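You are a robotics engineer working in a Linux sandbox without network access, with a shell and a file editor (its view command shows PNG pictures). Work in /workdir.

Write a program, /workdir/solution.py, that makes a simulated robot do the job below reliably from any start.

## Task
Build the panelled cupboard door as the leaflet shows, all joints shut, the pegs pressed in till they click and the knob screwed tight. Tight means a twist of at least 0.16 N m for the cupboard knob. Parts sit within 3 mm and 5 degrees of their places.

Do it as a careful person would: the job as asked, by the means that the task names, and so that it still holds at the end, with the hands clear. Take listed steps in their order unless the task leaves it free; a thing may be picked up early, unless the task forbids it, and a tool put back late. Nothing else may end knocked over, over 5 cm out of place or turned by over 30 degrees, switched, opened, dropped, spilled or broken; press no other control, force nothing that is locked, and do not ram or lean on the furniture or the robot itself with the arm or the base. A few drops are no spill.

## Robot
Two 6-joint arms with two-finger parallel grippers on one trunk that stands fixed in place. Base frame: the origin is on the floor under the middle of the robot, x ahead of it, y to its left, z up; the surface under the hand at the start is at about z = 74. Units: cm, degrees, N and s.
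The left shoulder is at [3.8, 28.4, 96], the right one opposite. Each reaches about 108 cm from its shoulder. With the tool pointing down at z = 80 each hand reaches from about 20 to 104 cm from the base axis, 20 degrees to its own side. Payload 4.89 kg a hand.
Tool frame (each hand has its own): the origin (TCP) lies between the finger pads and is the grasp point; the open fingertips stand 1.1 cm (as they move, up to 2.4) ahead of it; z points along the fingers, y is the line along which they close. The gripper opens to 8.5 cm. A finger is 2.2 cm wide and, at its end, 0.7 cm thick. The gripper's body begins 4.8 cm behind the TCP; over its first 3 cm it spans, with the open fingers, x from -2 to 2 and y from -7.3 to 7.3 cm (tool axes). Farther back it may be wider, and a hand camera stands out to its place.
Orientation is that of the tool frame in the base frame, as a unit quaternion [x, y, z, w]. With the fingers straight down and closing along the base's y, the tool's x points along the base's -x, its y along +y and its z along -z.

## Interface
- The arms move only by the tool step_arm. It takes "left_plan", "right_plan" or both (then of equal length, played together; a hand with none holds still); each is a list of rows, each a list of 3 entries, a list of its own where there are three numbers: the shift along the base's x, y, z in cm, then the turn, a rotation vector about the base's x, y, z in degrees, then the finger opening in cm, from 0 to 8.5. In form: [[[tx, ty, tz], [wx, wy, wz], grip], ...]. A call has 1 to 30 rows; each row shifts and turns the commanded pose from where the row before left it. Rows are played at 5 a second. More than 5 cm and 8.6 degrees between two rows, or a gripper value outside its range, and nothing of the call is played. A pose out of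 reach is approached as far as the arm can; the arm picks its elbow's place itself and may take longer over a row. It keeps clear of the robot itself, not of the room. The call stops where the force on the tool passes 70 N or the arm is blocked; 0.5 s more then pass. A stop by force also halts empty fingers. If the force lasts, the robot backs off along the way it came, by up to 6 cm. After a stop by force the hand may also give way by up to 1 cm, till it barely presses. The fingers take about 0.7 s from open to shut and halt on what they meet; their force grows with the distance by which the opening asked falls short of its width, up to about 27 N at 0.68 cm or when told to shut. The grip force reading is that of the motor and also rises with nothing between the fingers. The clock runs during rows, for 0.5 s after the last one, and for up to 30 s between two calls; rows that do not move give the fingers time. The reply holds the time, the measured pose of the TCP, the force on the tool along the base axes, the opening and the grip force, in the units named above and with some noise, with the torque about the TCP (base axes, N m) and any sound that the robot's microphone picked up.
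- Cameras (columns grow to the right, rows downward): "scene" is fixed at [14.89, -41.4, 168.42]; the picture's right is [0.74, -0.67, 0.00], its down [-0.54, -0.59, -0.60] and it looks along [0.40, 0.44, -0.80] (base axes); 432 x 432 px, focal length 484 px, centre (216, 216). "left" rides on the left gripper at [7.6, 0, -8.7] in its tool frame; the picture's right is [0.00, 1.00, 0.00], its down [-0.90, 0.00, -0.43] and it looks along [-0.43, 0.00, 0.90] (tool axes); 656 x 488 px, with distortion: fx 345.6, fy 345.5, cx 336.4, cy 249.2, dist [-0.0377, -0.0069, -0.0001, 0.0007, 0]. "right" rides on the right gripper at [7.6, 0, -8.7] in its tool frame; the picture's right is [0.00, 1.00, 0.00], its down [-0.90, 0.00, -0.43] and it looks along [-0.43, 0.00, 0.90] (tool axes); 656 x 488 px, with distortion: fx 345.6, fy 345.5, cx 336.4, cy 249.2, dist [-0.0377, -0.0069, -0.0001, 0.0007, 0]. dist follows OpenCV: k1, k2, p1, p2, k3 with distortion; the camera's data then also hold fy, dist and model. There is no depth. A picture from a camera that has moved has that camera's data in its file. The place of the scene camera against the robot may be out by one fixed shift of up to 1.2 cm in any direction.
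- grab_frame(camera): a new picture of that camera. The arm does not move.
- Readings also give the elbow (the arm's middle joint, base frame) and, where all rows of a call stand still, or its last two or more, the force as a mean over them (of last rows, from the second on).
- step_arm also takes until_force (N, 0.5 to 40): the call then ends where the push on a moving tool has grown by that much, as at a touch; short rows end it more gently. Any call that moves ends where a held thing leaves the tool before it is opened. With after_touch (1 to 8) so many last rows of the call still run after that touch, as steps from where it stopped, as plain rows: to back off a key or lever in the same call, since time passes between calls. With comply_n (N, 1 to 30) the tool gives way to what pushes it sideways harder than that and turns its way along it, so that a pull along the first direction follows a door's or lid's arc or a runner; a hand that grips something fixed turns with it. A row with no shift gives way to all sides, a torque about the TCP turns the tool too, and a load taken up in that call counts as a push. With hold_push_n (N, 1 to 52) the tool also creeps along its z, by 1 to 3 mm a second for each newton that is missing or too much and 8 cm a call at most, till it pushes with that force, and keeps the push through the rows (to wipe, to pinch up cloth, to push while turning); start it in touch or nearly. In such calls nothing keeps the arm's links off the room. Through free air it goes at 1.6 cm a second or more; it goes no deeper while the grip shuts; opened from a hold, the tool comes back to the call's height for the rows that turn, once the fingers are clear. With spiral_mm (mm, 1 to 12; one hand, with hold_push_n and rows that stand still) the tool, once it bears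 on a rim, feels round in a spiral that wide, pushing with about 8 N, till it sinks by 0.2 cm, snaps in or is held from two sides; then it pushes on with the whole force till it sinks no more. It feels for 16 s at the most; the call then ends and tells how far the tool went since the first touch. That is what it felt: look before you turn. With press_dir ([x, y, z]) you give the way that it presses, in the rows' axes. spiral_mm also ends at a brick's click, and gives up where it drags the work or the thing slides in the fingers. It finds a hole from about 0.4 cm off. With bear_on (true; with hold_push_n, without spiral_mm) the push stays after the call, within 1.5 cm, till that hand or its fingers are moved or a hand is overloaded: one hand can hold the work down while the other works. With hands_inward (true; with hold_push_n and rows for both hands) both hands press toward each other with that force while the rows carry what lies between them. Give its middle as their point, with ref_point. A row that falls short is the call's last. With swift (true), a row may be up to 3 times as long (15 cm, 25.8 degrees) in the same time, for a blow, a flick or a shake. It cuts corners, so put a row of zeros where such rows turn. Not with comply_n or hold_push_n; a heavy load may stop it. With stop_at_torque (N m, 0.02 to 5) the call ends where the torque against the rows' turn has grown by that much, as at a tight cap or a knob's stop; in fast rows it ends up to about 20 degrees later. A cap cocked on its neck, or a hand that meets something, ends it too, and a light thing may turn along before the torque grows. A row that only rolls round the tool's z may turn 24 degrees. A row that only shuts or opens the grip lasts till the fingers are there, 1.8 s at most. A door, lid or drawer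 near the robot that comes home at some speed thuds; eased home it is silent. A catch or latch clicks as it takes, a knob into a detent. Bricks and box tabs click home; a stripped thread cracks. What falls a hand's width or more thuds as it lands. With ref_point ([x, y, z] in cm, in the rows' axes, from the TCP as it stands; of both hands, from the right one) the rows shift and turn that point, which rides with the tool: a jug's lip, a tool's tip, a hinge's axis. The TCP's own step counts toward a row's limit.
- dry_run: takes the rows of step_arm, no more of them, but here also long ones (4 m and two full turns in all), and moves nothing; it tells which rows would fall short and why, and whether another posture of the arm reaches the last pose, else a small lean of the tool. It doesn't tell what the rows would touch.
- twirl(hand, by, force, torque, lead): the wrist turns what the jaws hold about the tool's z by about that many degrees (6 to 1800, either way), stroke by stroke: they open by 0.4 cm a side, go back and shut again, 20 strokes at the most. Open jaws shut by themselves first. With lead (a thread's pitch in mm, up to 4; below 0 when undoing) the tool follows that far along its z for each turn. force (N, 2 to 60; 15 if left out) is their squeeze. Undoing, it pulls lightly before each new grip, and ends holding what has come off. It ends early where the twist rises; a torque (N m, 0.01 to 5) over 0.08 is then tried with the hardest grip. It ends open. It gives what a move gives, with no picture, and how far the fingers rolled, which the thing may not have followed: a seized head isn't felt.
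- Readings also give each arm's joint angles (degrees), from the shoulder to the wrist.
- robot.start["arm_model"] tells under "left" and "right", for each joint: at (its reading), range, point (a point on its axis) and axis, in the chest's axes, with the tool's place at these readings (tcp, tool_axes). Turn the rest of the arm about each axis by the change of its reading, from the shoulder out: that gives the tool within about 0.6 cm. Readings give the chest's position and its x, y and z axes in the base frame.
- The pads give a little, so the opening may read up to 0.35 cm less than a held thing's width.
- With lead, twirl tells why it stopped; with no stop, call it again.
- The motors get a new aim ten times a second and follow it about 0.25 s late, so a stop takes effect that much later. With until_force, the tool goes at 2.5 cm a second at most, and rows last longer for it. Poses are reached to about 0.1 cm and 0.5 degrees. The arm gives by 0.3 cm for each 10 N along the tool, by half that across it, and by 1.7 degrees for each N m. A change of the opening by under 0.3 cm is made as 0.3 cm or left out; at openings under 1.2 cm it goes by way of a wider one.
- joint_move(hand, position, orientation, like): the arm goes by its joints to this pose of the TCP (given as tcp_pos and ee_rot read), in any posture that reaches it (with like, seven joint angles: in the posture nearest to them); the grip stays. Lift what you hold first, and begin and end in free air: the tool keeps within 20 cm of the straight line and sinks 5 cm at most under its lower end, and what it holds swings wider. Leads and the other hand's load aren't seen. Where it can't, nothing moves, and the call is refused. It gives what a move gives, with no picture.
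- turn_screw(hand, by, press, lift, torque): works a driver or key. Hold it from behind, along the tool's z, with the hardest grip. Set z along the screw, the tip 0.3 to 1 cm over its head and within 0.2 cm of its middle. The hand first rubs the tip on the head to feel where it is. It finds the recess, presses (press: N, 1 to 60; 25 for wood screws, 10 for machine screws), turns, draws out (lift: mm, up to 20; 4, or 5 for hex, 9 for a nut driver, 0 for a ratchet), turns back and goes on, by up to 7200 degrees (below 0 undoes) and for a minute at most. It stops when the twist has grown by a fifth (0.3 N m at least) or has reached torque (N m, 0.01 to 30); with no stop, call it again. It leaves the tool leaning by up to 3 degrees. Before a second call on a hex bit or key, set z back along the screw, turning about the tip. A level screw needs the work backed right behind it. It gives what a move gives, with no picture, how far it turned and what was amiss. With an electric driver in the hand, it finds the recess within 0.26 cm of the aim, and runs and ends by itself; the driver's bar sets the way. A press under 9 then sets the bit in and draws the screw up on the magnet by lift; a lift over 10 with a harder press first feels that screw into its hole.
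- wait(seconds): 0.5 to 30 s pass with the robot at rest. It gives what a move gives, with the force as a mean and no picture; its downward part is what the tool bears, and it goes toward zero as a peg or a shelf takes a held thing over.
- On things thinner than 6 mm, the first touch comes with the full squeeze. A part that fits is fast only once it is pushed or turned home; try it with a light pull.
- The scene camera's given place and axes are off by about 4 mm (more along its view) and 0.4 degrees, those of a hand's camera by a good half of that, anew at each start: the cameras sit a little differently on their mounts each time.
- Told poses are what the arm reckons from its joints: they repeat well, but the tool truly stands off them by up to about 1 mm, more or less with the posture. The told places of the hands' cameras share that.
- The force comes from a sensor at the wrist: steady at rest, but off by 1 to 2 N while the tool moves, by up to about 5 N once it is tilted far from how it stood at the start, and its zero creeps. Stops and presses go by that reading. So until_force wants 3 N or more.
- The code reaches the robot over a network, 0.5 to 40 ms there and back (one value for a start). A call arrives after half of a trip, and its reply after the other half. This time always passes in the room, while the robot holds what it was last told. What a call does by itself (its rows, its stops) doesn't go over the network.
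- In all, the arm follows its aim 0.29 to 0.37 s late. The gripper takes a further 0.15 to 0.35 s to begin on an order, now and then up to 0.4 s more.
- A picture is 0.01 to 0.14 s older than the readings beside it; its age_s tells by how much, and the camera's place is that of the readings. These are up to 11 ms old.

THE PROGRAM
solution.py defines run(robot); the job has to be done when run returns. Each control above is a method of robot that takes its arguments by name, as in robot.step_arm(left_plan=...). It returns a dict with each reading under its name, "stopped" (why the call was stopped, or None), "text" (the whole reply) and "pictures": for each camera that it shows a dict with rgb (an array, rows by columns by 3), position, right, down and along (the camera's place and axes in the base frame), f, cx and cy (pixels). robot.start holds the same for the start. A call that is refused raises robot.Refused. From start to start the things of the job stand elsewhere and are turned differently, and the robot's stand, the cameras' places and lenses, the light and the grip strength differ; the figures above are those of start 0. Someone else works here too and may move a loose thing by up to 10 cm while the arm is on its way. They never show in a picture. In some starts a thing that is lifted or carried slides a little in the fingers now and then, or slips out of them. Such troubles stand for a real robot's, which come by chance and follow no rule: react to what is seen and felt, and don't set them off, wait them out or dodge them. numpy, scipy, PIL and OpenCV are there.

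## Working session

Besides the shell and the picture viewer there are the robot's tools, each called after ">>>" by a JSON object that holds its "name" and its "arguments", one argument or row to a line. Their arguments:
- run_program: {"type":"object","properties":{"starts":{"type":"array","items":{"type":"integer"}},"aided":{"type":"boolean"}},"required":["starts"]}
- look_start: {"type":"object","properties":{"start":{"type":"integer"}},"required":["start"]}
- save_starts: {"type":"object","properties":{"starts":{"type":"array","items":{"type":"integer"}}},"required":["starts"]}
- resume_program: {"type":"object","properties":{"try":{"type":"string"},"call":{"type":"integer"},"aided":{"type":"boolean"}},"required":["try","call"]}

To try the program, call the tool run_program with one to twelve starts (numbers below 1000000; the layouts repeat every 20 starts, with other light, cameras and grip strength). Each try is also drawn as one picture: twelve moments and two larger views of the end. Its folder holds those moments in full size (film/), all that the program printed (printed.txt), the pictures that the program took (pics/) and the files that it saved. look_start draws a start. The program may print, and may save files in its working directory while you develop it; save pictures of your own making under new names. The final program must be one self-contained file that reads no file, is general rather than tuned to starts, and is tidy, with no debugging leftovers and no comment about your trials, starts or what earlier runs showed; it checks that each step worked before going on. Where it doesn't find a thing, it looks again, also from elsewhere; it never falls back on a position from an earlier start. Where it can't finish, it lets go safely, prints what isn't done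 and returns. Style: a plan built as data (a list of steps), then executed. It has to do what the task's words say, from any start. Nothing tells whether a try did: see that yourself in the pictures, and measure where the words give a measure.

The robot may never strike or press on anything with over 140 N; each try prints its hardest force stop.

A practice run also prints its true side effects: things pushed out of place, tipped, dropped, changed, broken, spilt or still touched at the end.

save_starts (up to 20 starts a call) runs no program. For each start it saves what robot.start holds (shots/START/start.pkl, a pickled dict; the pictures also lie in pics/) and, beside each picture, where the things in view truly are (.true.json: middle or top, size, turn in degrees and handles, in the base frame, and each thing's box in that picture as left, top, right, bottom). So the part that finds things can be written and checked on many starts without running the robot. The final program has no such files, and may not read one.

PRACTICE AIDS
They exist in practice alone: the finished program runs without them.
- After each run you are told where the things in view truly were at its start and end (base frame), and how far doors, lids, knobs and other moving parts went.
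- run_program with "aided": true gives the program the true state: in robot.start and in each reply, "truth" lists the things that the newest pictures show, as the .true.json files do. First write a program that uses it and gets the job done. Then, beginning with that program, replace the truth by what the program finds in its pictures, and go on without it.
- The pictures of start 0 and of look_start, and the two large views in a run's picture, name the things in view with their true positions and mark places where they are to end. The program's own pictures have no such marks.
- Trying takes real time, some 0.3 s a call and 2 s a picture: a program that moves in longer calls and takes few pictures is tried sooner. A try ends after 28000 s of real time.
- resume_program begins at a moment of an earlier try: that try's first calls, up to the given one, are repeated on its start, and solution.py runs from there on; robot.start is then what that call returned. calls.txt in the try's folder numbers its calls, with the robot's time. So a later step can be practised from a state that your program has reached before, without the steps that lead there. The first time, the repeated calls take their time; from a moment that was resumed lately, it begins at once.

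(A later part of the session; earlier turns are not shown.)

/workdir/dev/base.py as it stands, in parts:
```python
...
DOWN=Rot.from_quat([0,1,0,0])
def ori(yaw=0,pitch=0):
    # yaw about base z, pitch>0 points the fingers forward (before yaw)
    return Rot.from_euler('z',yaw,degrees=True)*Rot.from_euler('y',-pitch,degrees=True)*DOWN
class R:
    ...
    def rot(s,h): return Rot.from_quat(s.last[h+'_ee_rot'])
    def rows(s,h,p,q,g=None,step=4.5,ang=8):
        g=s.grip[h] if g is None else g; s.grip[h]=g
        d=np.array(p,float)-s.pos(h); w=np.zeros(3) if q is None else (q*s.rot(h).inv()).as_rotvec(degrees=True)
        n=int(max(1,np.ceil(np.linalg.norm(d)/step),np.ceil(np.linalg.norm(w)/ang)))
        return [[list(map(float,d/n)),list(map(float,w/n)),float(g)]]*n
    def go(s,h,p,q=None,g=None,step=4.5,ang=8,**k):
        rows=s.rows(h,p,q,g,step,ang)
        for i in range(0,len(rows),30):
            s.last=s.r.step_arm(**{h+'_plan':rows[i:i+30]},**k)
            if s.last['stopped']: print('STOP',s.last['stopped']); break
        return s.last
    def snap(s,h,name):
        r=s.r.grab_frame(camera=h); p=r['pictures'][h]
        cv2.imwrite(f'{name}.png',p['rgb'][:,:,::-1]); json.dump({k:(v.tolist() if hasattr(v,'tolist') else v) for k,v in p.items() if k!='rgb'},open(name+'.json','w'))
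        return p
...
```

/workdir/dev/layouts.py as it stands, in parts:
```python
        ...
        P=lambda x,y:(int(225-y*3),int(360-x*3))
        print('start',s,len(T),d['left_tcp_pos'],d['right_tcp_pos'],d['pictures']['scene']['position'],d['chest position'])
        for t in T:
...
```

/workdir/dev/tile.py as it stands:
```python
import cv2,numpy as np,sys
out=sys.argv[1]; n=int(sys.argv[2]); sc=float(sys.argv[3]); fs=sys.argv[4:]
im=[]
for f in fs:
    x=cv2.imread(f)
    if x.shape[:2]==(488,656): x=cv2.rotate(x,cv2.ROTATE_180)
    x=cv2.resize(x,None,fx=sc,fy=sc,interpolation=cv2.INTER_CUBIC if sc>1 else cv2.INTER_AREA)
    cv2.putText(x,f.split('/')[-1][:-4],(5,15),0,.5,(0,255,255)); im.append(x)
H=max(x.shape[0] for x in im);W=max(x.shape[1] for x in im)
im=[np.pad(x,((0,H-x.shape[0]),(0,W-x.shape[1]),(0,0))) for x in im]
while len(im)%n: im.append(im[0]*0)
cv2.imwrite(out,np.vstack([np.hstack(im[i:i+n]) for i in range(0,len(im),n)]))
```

View /workdir/view/a.png

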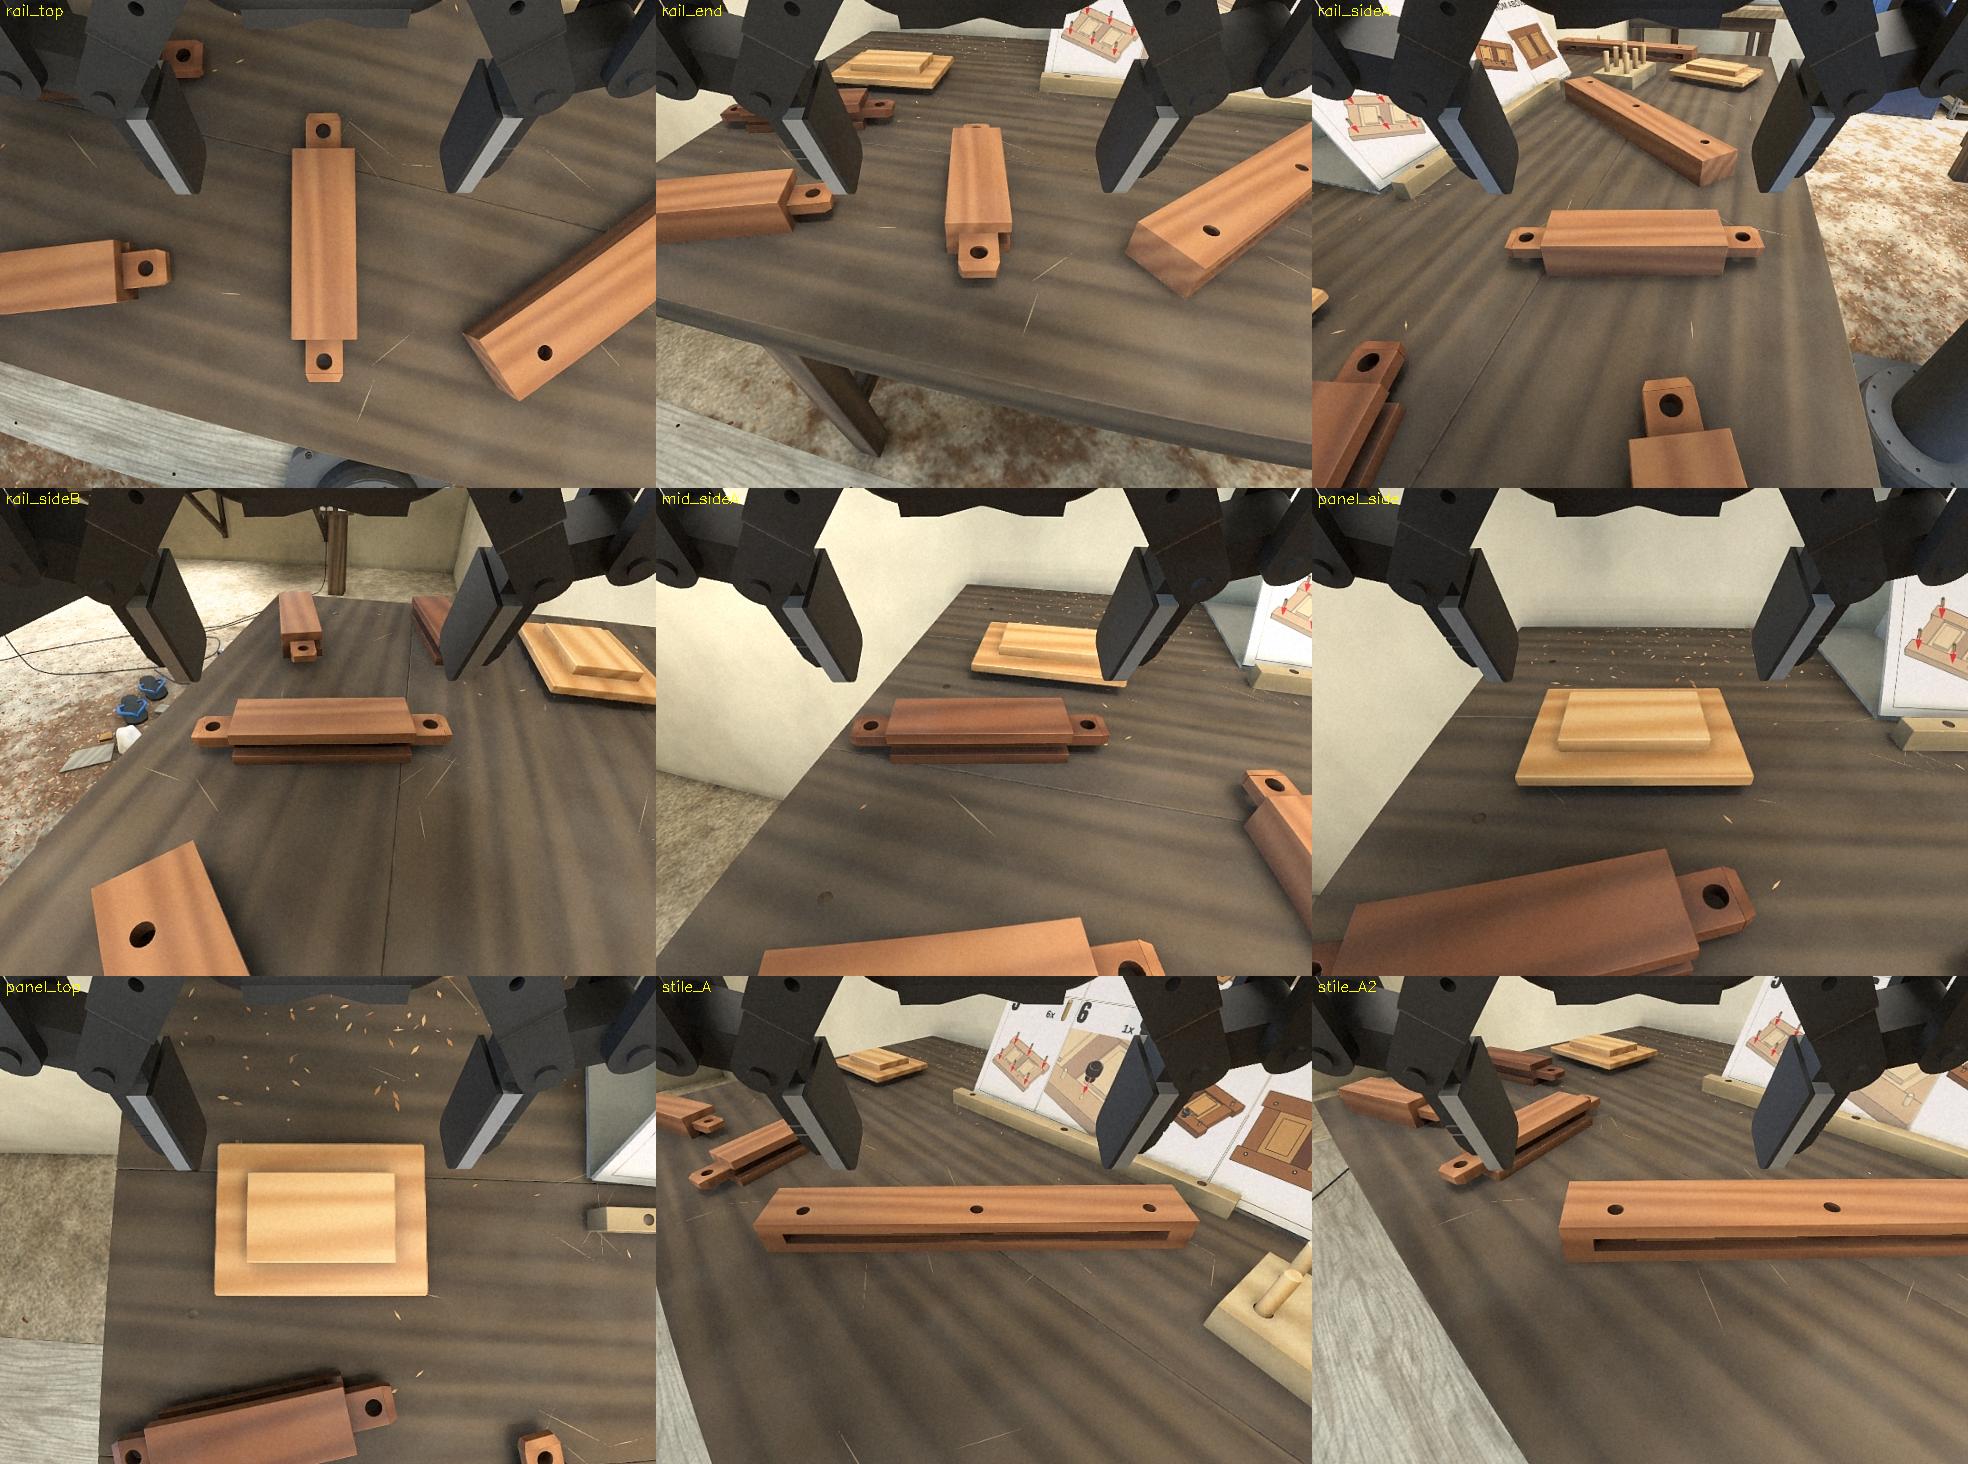

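View /workdir/view/b.png

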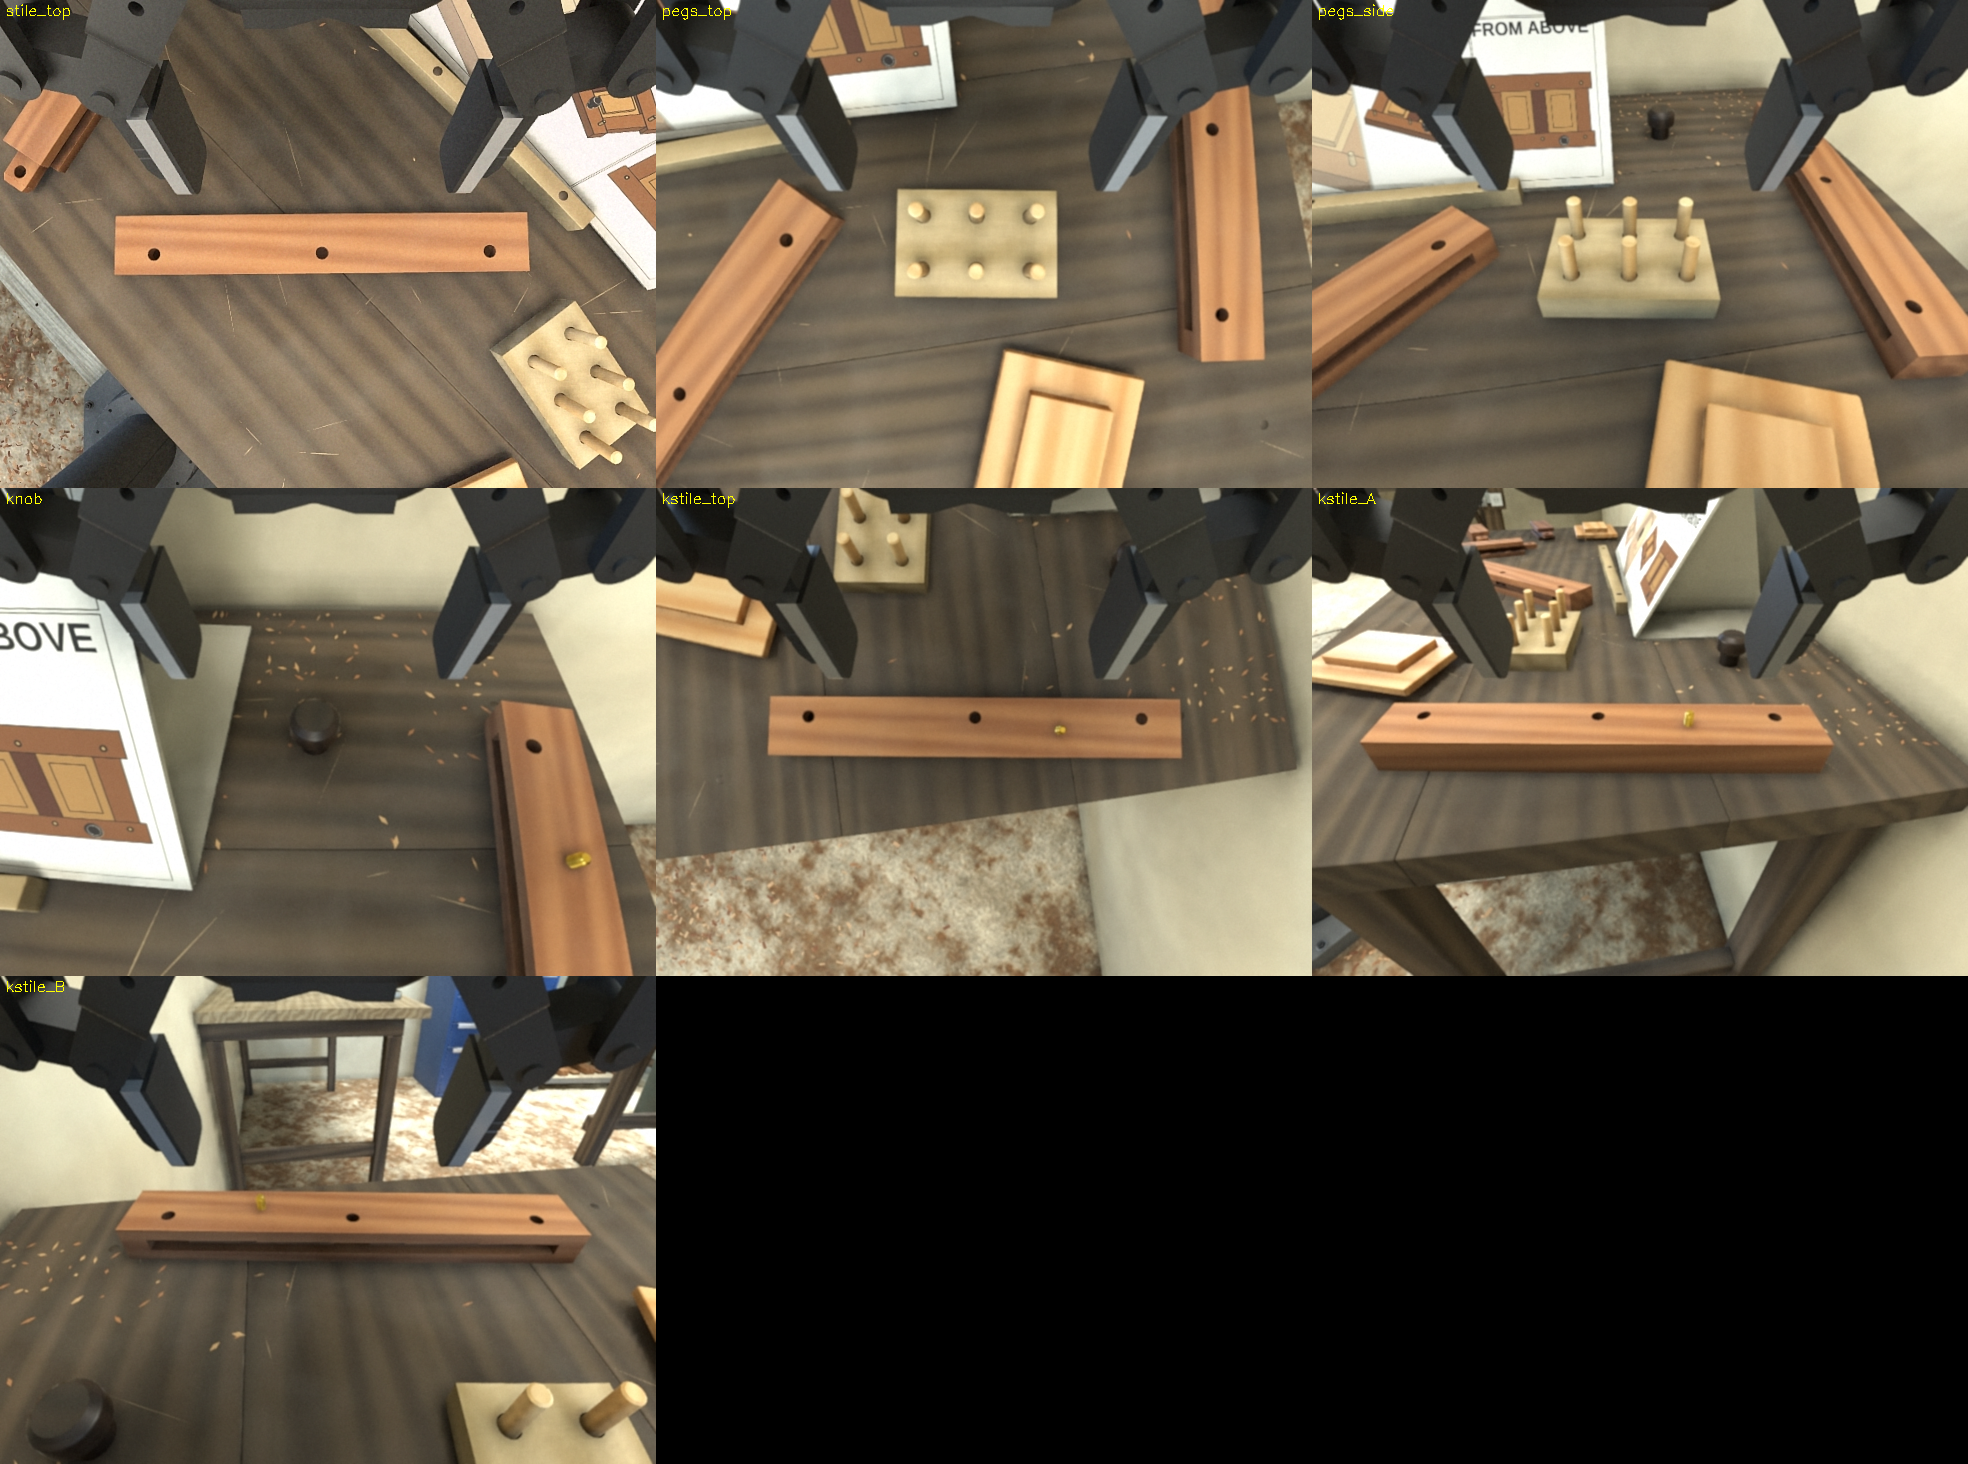

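```bash
cd /workdir; cat > dev/cam.py <<'E'
import numpy as np, cv2, json
def load(name):
    c=json.load(open(name+'.json')); c['rgb']=cv2.imread(name+'.png')[:,:,::-1].copy(); return c
def project(c,P):
    d=np.asarray(P,float)-np.array(c['position'])
    z=d@np.array(c['along']); x=d@np.array(c['right'])/z; y=d@np.array(c['down'])/z
    k1,k2,p1,p2,k3=c.get('dist',[0]*5); r2=x*x+y*y; s=1+k1*r2+k2*r2*r2+k3*r2**3
    xd=x*s+2*p1*x*y+p2*(r2+2*x*x); yd=y*s+p1*(r2+2*y*y)+2*p2*x*y
    return np.stack([c['f']*xd+c['cx'],c.get('fy',c['f'])*yd+c['cy']],-1)
def rect(c,o,ex,ey,rx,ry,res=40,grid=True):
    xs=np.arange(rx[0],rx[1],1/res); ys=np.arange(ry[1],ry[0],-1/res)
    X,Y=np.meshgrid(xs,ys); P=np.array(o)+X[...,None]*np.array(ex)+Y[...,None]*np.array(ey)
    uv=project(c,P).astype(np.float32)
    im=cv2.remap(c['rgb'],uv[...,0],uv[...,1],cv2.INTER_CUBIC)[:,:,::-1].copy()
    if grid:
        for x in range(int(np.ceil(rx[0])),int(rx[1])+1):
            u=int(round((x-rx[0])*res)); cv2.putText(im,str(x),(u-4,10),0,.35,(0,255,255))
            for y in range(int(np.ceil(ry[0])),int(ry[1])+1):
                v=int(round((ry[1]-y)*res)); cv2.circle(im,(u,v),1,(255,255,0),-1)
                if x==int(np.ceil(rx[0])): cv2.putText(im,str(y),(0,v+4),0,.35,(0,255,255))
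    return im
def ax(yaw):
    a=np.radians(yaw); return np.array([np.cos(a),np.sin(a),0]),np.array([-np.sin(a),np.cos(a),0])
def stack(ims):
    W=max(x.shape[1] for x in ims); return np.vstack([np.pad(x,((0,4),(0,W-x.shape[1]),(0,0))) for x in ims])
E
cat > dev/m1.py <<'E'
import sys; sys.path.insert(0,'dev')
from cam import *
d='runs/004_start0/'; Z=np.array([0,0,1.])
ims=[]
ex,ey=ax(-44); o=np.array([66.2,3.6,76.7])
ims.append(rect(load(d+'stile_top'),o,ex,ey,(-17,17),(-3,3),50))
ims.append(rect(load(d+'stile_A'),o-2.2*ey-2.7*Z,ex,Z,(-17,17),(-.5,3.2),50))
ims.append(rect(load(d+'stile_A2'),o-2.2*ey-2.7*Z,ex,Z,(-17,17),(-.5,3.2),50))
ex,ey=ax(172); o=np.array([77.8,-35.7,76.7])
ims.append(rect(load(d+'kstile_top'),o,ex,ey,(-17,17),(-3,3),50))
ims.append(rect(load(d+'kstile_B'),o-2.2*ey-2.7*Z,ex,Z,(-17,17),(-.5,3.2),50))
cv2.imwrite('view/a.png',stack(ims))
ims=[]
ex,ey=ax(104); o=np.array([60.1,26.5,76.7])
ims.append(rect(load(d+'rail_top'),o,ey,-ex,(-10,10),(-2.6,2.6),60))
ims.append(rect(load(d+'rail_top'),o-.9*Z,ey,-ex,(-10,10),(-2.6,2.6),60))
ims.append(rect(load(d+'rail_sideB'),o-2*ex-2.7*Z,ey,Z,(-10,10),(-.5,3.2),60))
ims.append(rect(load(d+'rail_end'),o+6.1*ey-2.7*Z,ex,Z,(-4,4),(-.5,3.2),60))
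ex,ey=ax(2); o=np.array([82.0,42.6,76.7])
ims.append(rect(load(d+'panel_side'),o-4.85*ex-2.7*Z,ey,Z,(-8,8),(-.5,3.2),60))
a=stack(ims)
b=stack([rect(load(d+'panel_top'),o,ey,-ex,(-7.5,7.5),(-6,6),50),rect(load(d+'panel_top'),o-1.05*Z,ey,-ex,(-7.5,7.5),(-6,6),50)])
H=max(len(a),len(b)); cv2.imwrite('view/b.png',np.hstack([np.pad(x,((0,H-len(x)),(0,0),(0,0))) for x in (a,b)]))
E
python3 dev/m1.py
```

```text
(no output)
```

View /workdir/view/a.png

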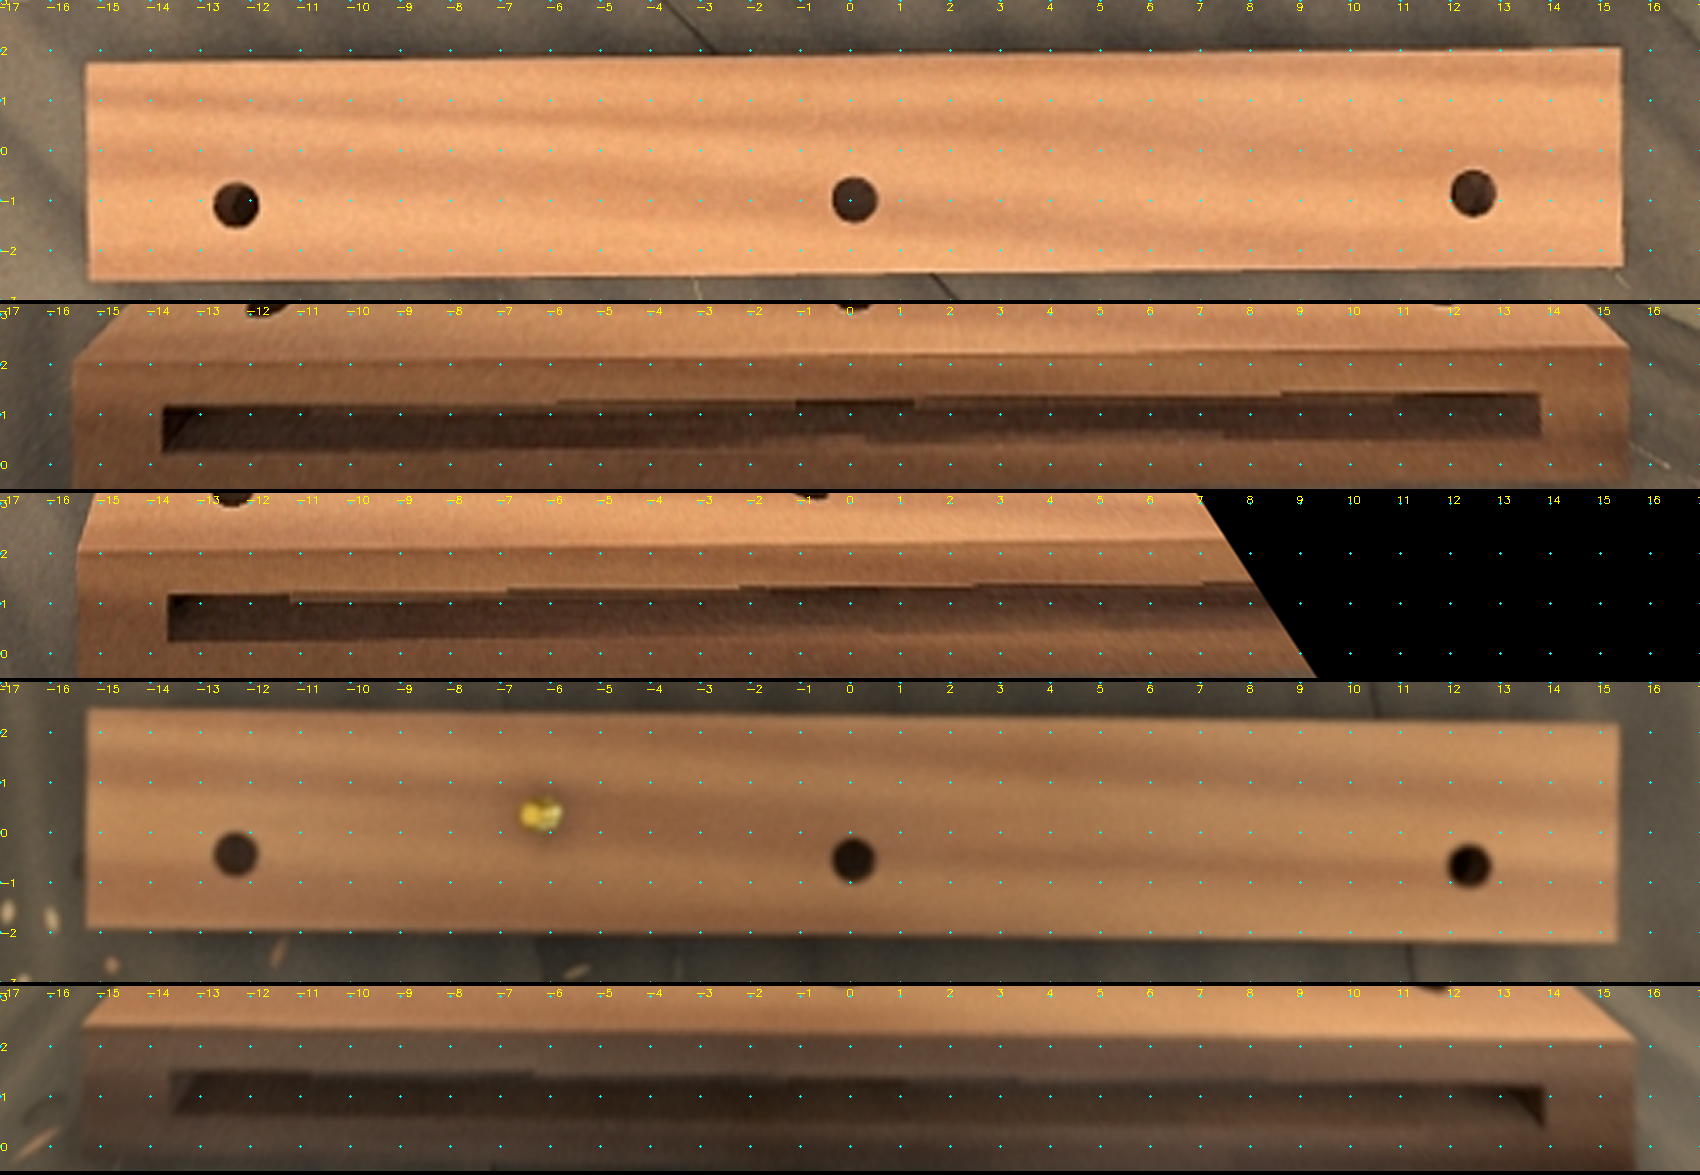

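View /workdir/view/b.png

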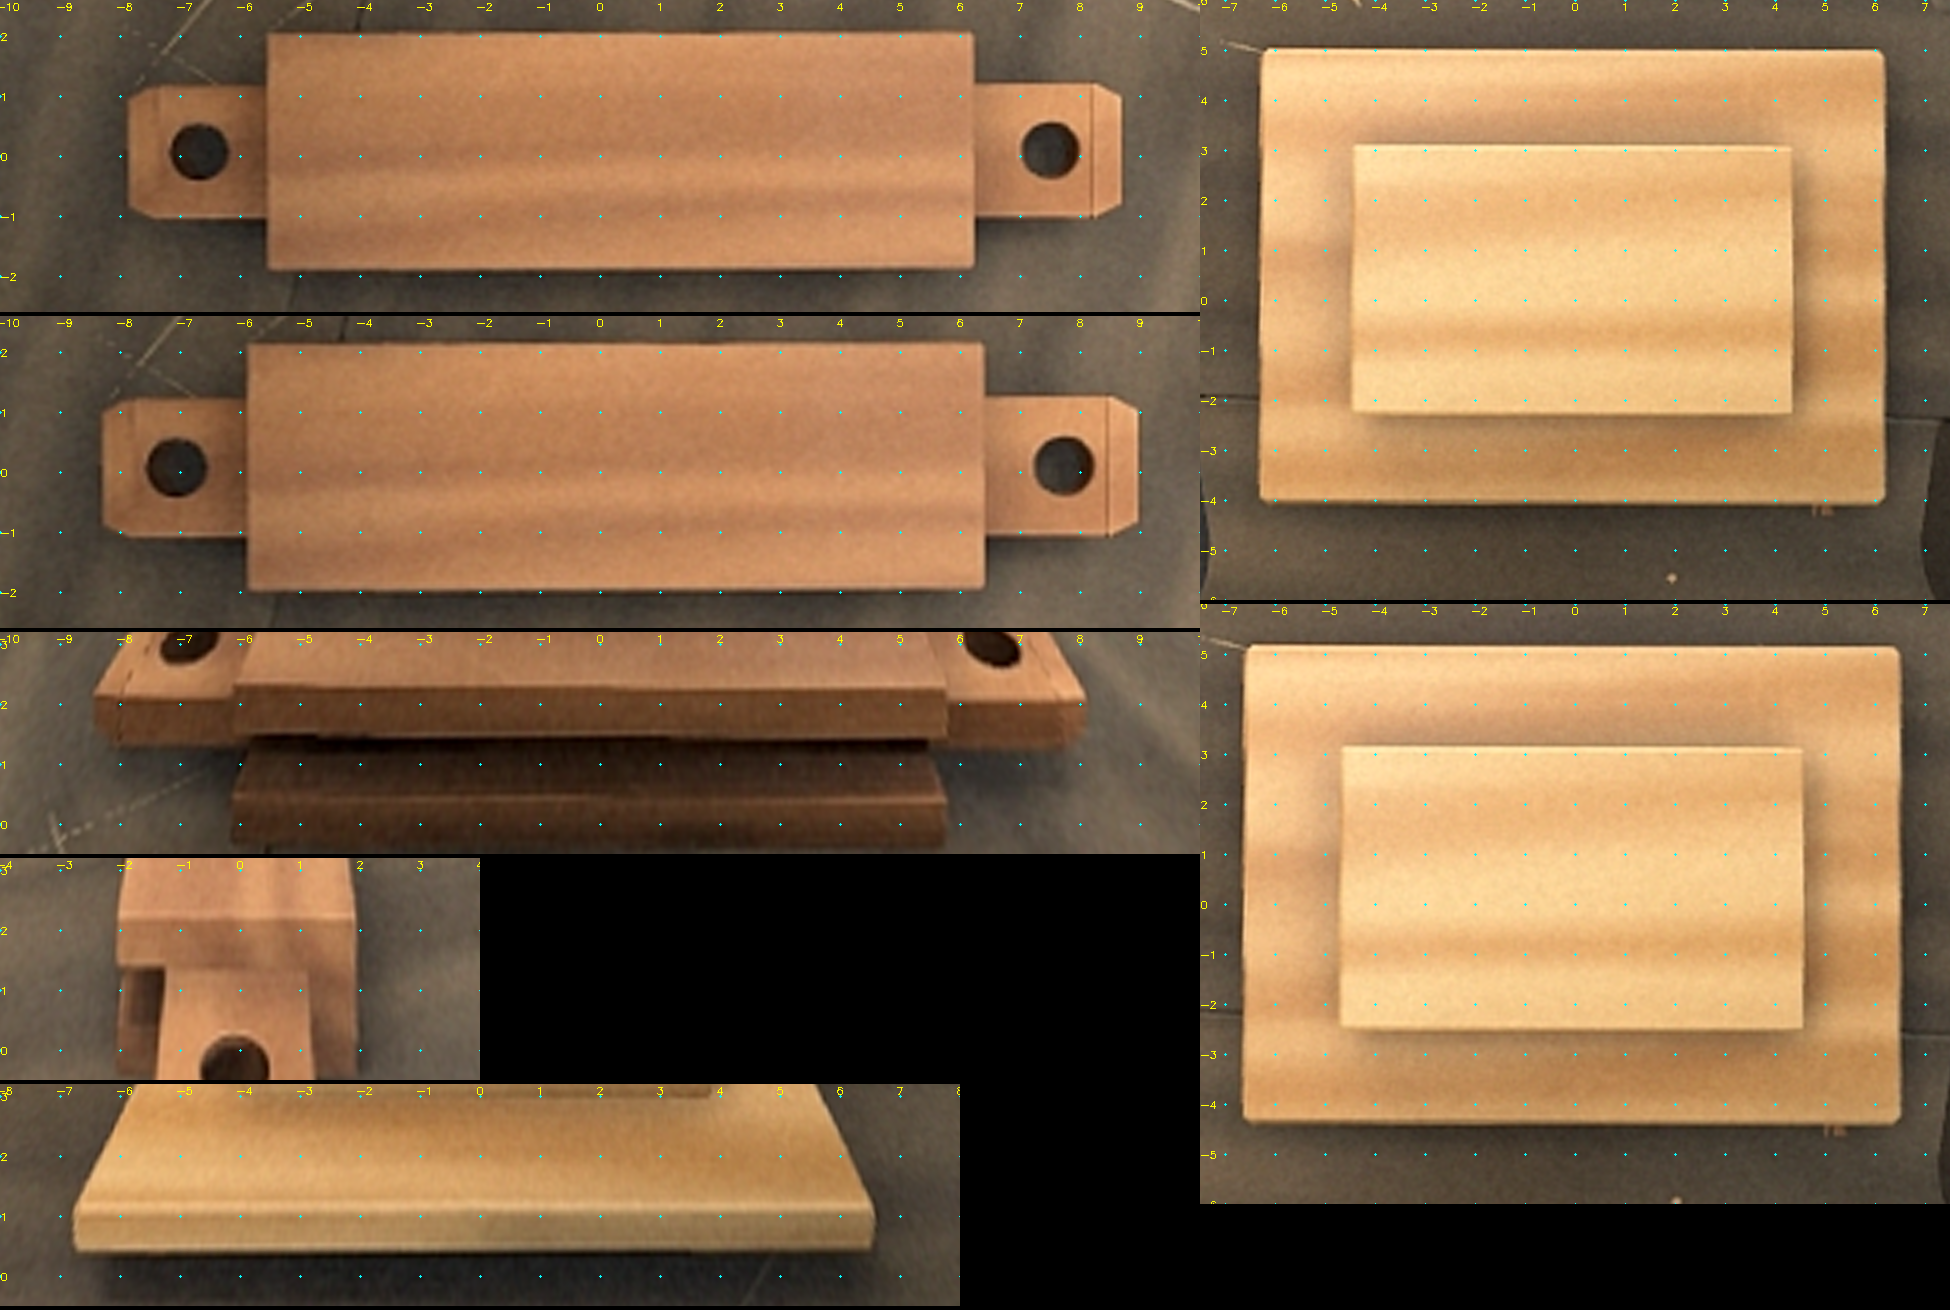

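```bash
cd /workdir; cat > dev/m2.py <<'E'
import sys; sys.path.insert(0,'dev')
from cam import *
def ray(c,uv):
    K=np.array([[c['f'],0,c['cx']],[0,c['fy'],c['cy']],[0,0,1]])
    x,y=cv2.undistortPoints(np.array([[uv]],float),K,np.array(c['dist']))[0,0]
    d=x*np.array(c['right'])+y*np.array(c['down'])+np.array(c['along']); return np.array(c['position']),d/np.linalg.norm(d)
def tri(rs):
    A=sum(np.eye(3)-np.outer(d,d) for o,d in rs); b=sum((np.eye(3)-np.outer(d,d))@o for o,d in rs); return np.linalg.solve(A,b)
d='runs/003_start0/'; L=lambda i:load(d+f'leaf{i}'); F=lambda u,v:(655-u,487-v)
print(tri([ray(L(0),F(117,377)),ray(L(4),F(180,363))]))
print(tri([ray(L(0),F(271,378.5)),ray(L(4),F(429,362)),ray(L(5),F(233,361)),ray(L(6),F(62,358))]))
print(tri([ray(L(0),F(428,377.5)),ray(L(5),F(482,359)),ray(L(6),F(305,359))]))
ims=[rect(L(0),[82,4,75.6],[0,-1,0],[1,0,0],(-19,19),(-4,4),45)]
cv2.imwrite('view/a.png',stack(ims))
E
python3 dev/m2.py
cat dev/base.py > solution.py; cat >> solution.py <<'E'
def run(robot):
    r=R(robot)
    def both(pl,pr,ql,qr):
        a=r.rows('left',pl,ql); b=r.rows('right',pr,qr); n=max(len(a),len(b))
        f=lambda a:[[list(np.array(a[0][0])*len(a)/n),list(np.array(a[0][1])*len(a)/n),8.5]]*n+[[[0,0,0],[0,0,0],8.5]]
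        r.last=robot.step_arm(left_plan=f(a),right_plan=f(b))
        print(r.last['stopped'],r.last['left_tcp_pos'],r.last['right_tcp_pos'])
    i=0
    for x,yl,yr in [(50,48,-8),(50,14,-40),(76,14,-38),(76,48,-8)]:
        both([x,yl,116],[x,yr,116],ori(0,-10),ori(0,-10))
        r.snap('left',f'sv{i}_left'); r.snap('right',f'sv{i}_right'); i+=1
    json.dump(r.last['truth'],open('truth.json','w'))
E
```

```text
[82.76602652 21.17713576 74.60504971]
[82.36411109  6.82458373 75.32182435]
[82.38241602 -7.17031202 75.39455561]
```

>>> {"name": "run_program", "arguments": {
  "starts": [0],
  "aided": true
}}

```text
start 0: the program ran to its end; ended at 10 s after 12 calls; force stops 0; side effects: none; picture: runs/005_start0/film.png
truly, at the start (base frame, cm): hinge stile middle [66.2, 3.6, 75.3], turned -44.0 degrees; knob stile middle [77.8, -35.7, 75.9], turned 172.0 degrees; end rail middle [53.2, 44.4, 75.3], turned -160.0 degrees; dark middle rail middle [68.7, 46.4, 75.3], turned 14.0 degrees; end rail middle [60.1, 26.5, 75.3], turned 104.0 degrees; raised panel middle [82.0, 42.6, 75.3], turned -178.0 degrees; raised panel middle [57.3, -20.9, 75.3], turned -111.0 degrees; joint peg middle [71.5, -14.1, 76.9], turned -99.0 degrees; joint peg middle [70.9, -17.6, 76.9], turned -99.0 degrees; joint peg middle [70.3, -21.2, 76.9], turned -99.0 degrees; joint peg middle [75.1, -14.7, 76.9], turned -99.0 degrees; joint peg middle [74.5, -18.2, 76.9], turned -99.0 degrees; joint peg middle [73.9, -21.8, 76.9], turned -99.0 degrees; cupboard knob middle [91.9, -24.3, 75.6], turned -133.0 degrees; joint peg block middle [72.7, -17.9, 75.0], turned -99.0 degrees; door leaflet middle [93.7, 2.4, 87.3], turned -93.0 degrees
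truly, at the end (base frame, cm): hinge stile middle [66.2, 3.6, 75.3], turned -44.0 degrees; knob stile middle [77.8, -35.7, 75.9], turned 172.0 degrees; end rail middle [53.2, 44.4, 75.3], turned -160.0 degrees; dark middle rail middle [68.7, 46.4, 75.3], turned 14.0 degrees; end rail middle [60.1, 26.5, 75.3], turned 104.0 degrees; raised panel middle [82.0, 42.6, 75.3], turned -178.0 degrees; raised panel middle [57.3, -20.9, 75.3], turned -111.0 degrees; joint peg middle [71.5, -14.1, 76.9], turned -99.0 degrees; joint peg middle [70.9, -17.6, 76.9], turned -99.0 degrees; joint peg middle [70.3, -21.2, 76.9], turned -99.0 degrees; joint peg middle [75.1, -14.7, 76.9], turned -99.0 degrees; joint peg middle [74.5, -18.2, 76.9], turned -99.0 degrees; joint peg middle [73.9, -21.8, 76.9], turned -99.0 degrees; cupboard knob middle [91.9, -24.3, 75.6], turned -133.0 degrees; door leaflet middle [93.7, 2.4, 87.3], turned -93.0 degrees; joint peg block middle [72.7, -17.9, 75.0], turned -99.0 degrees
None [49.96, 47.96, 116.01] [50.0, -8.06, 116.04]
None [50.0, 13.97, 115.94] [49.97, -39.99, 116.0]
None [75.84, 14.04, 115.94] [76.06, -38.0, 115.98]
None [76.12, 43.82, 116.13] [75.77, -13.63, 115.83]
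```

```bash
cd /workdir; d=$(ls -d runs/*_start0 | tail -1); python3 dev/tile.py view/b.png 4 0.75 $d/sv*.png
```

```text
(no output)
```

View /workdir/view/a.png

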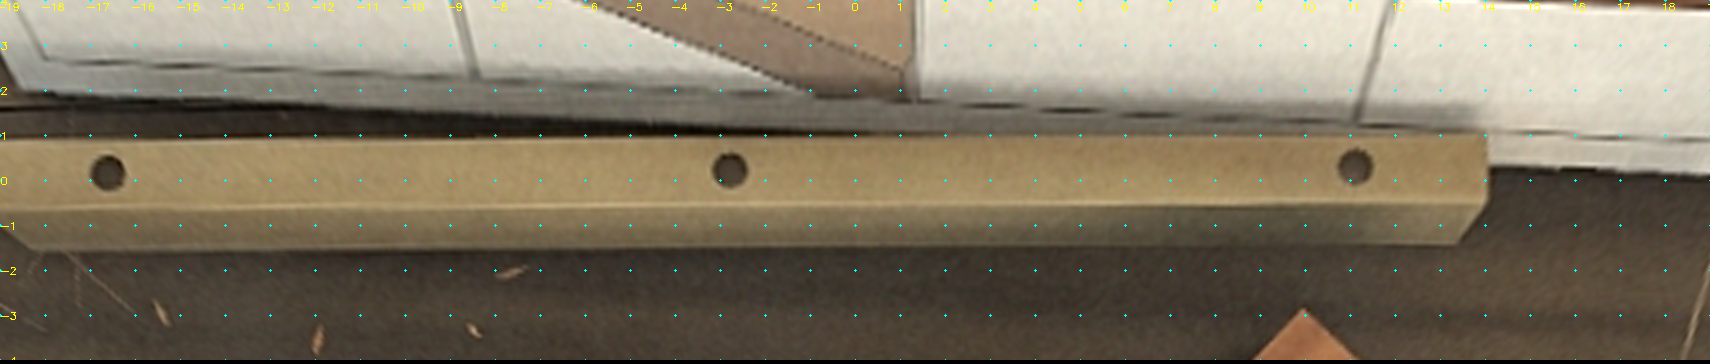

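View /workdir/view/b.png

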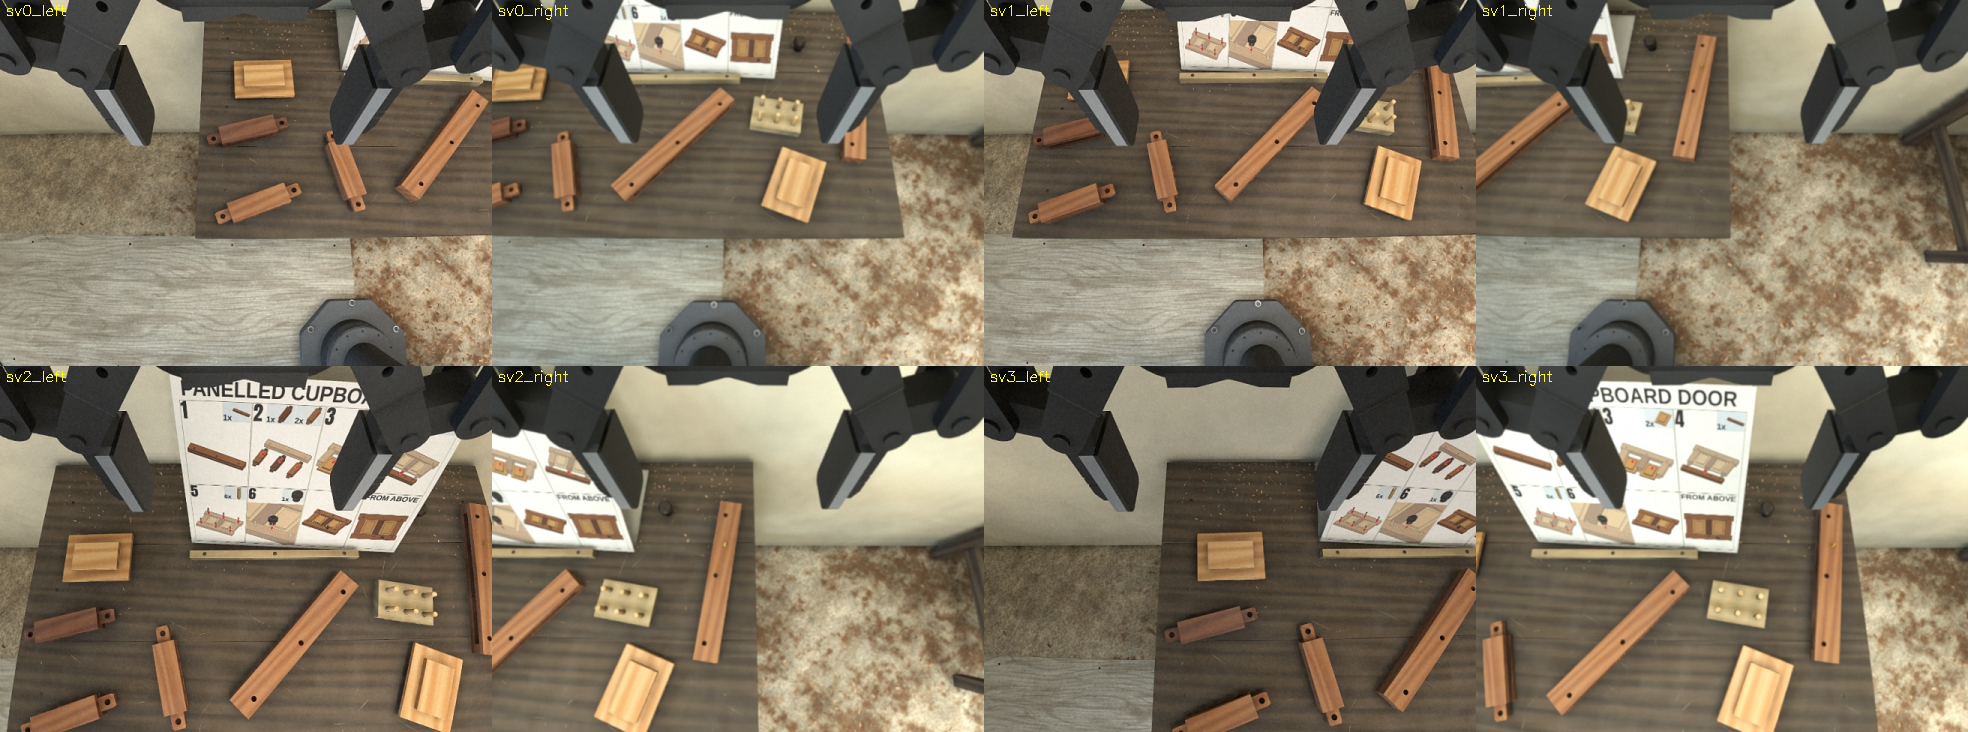

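```bash
cd /workdir; cat >> dev/base.py <<'E'
    def show(s,h,tag=''):
        o=s.last; std={'stopped','text','clock','truth','pictures','chest position','chest axes'}
        extra={k:v for k,v in o.items() if k not in std and not k.startswith(('left_','right_')) and 'joints allow' not in k}
        q=(s.rot(h)*DOWN.inv()).as_euler('xyz',degrees=True).round(1)
        print(f"{tag:10s} t{o['clock']} p{o[h+'_tcp_pos']} r{q.tolist()} F{o[h+'_contact_force']} M{o[h+'_moment']} g{o[h+'_opening']}/{o[h+'_grasp_force']}",o['stopped'] or '',extra or '')
    def step(s,h,d=(0,0,0),w=(0,0,0),g=None,n=1,tag=None,**k):
        g=s.grip[h] if g is None else g; s.grip[h]=g
        s.last=s.r.step_arm(**{h+'_plan':[[[float(x)/n for x in d],[float(x)/n for x in w],float(g)]]*n},**k)
        if tag: s.show(h,tag)
        return s.last
    def truth(s,names=None,cam='scene'):
        T=s.r.grab_frame(camera=cam)['truth']
        for t in T:
            if names is None or any(n in t['name'] for n in names): print('    ',t['name'],t['centre'],t['yaw'],t['tilt'])
        return T
def tip(g): return 2.4-(5.69-np.sqrt(5.715**2-(g/2-.52)**2))*.956
E
cat dev/base.py > solution.py; cat >> solution.py <<'E'
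def run(robot):
    r=R(robot); h='left'
    r.go('right',[50,-45,105],ori())
    for g in [8.5,6.5,5.5,4,0]:
        r.go(h,[74,16,74+tip(g)+1],ori(),g); r.step(h,n=3)
        r.step(h,[0,0,-2],n=10,until_force=6,tag=f'touch{g}')
        r.step(h,n=3,tag='still')
    r.step(h,[0,0,-.3],tag='-0.3'); r.step(h,n=3,tag='still');r.step(h,[0,0,-.3],tag='-0.3'); r.step(h,n=3,tag='still'); r.step(h,[0,0,.1],tag='+0.1'); print(r.last['text'])
    r.go(h,[74,16,80],ori()); r.go(h,[82.3,12,79.5],ori(90)); r.step(h,[0,0,-3],n=15,until_force=6,tag='batten top')
    r.go(h,[82.3,12,80],ori(90)); r.go(h,[79,12,80],ori(90)); r.go(h,[79,12,76.8],ori(90)); r.step(h,[3,0,0],n=15,until_force=6,tag='batten x')
    r.go(h,[79,12,76.8],ori(90)); r.go(h,[75,10,86],ori(90))
    # hinge stile
    r.go(h,[66.2,3.6,84],ori(-44),6.5); r.go(h,[66.2,3.6,77.3]); r.step(h,g=0,tag='grip'); r.step(h,[0,0,4],n=3,tag='lift'); r.snap(h,'held_stile')
    r.go(h,[76.5,7,81],ori(-90)); r.go(h,[76.5,7,77.8],ori(-90)); r.step(h,[0,0,-1.5],n=10,until_force=5,tag='down'); r.step(h,g=6,tag='open'); r.step(h,[0,0,5],n=2)
    r.truth(['hinge'])
    r.go(h,[71.5,7,82],ori(0),0); r.go(h,[71.5,7,77.2]); r.step(h,[6,0,0],n=20,until_force=15,tag='push'); r.step(h,[-1,0,0]); r.step(h,[0,0,8],n=2);r.truth(['hinge'])
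    # first rail, groove faces local -x ; yaw 104 -> groove to -y after turn -14 -> left slot
    r.go(h,[60.1,26.5,84],ori(14),6); r.go(h,[60.1,26.5,77.0]); r.step(h,g=0,tag='grip'); r.step(h,[0,0,4],n=3,tag='lift'); r.snap(h,'held_rail')
    r.go(h,[67.6,19.5,80],ori(0)); r.go(h,[67.6,19.5,77.4],ori(0)); r.step(h,[0,0,-1.0],n=10,until_force=4,tag='down'); r.step(h,g=5,tag='open');r.step(h,g=0,tag='grip'); r.snap(h,'rail_before')
    for i in range(11):
        r.step(h,[.4,0,0],n=2,tag='in')
        if r.last['left_contact_force'][0]<-25: break
    r.snap(h,'rail_in'); r.truth(['hinge','end rail'])
    r.step(h,[-.6,0,0],n=3,tag='out');r.step(h,[-.6,0,0],n=3,tag='out'); r.truth(['hinge','end rail'])
E
```

```text
(no output)
```

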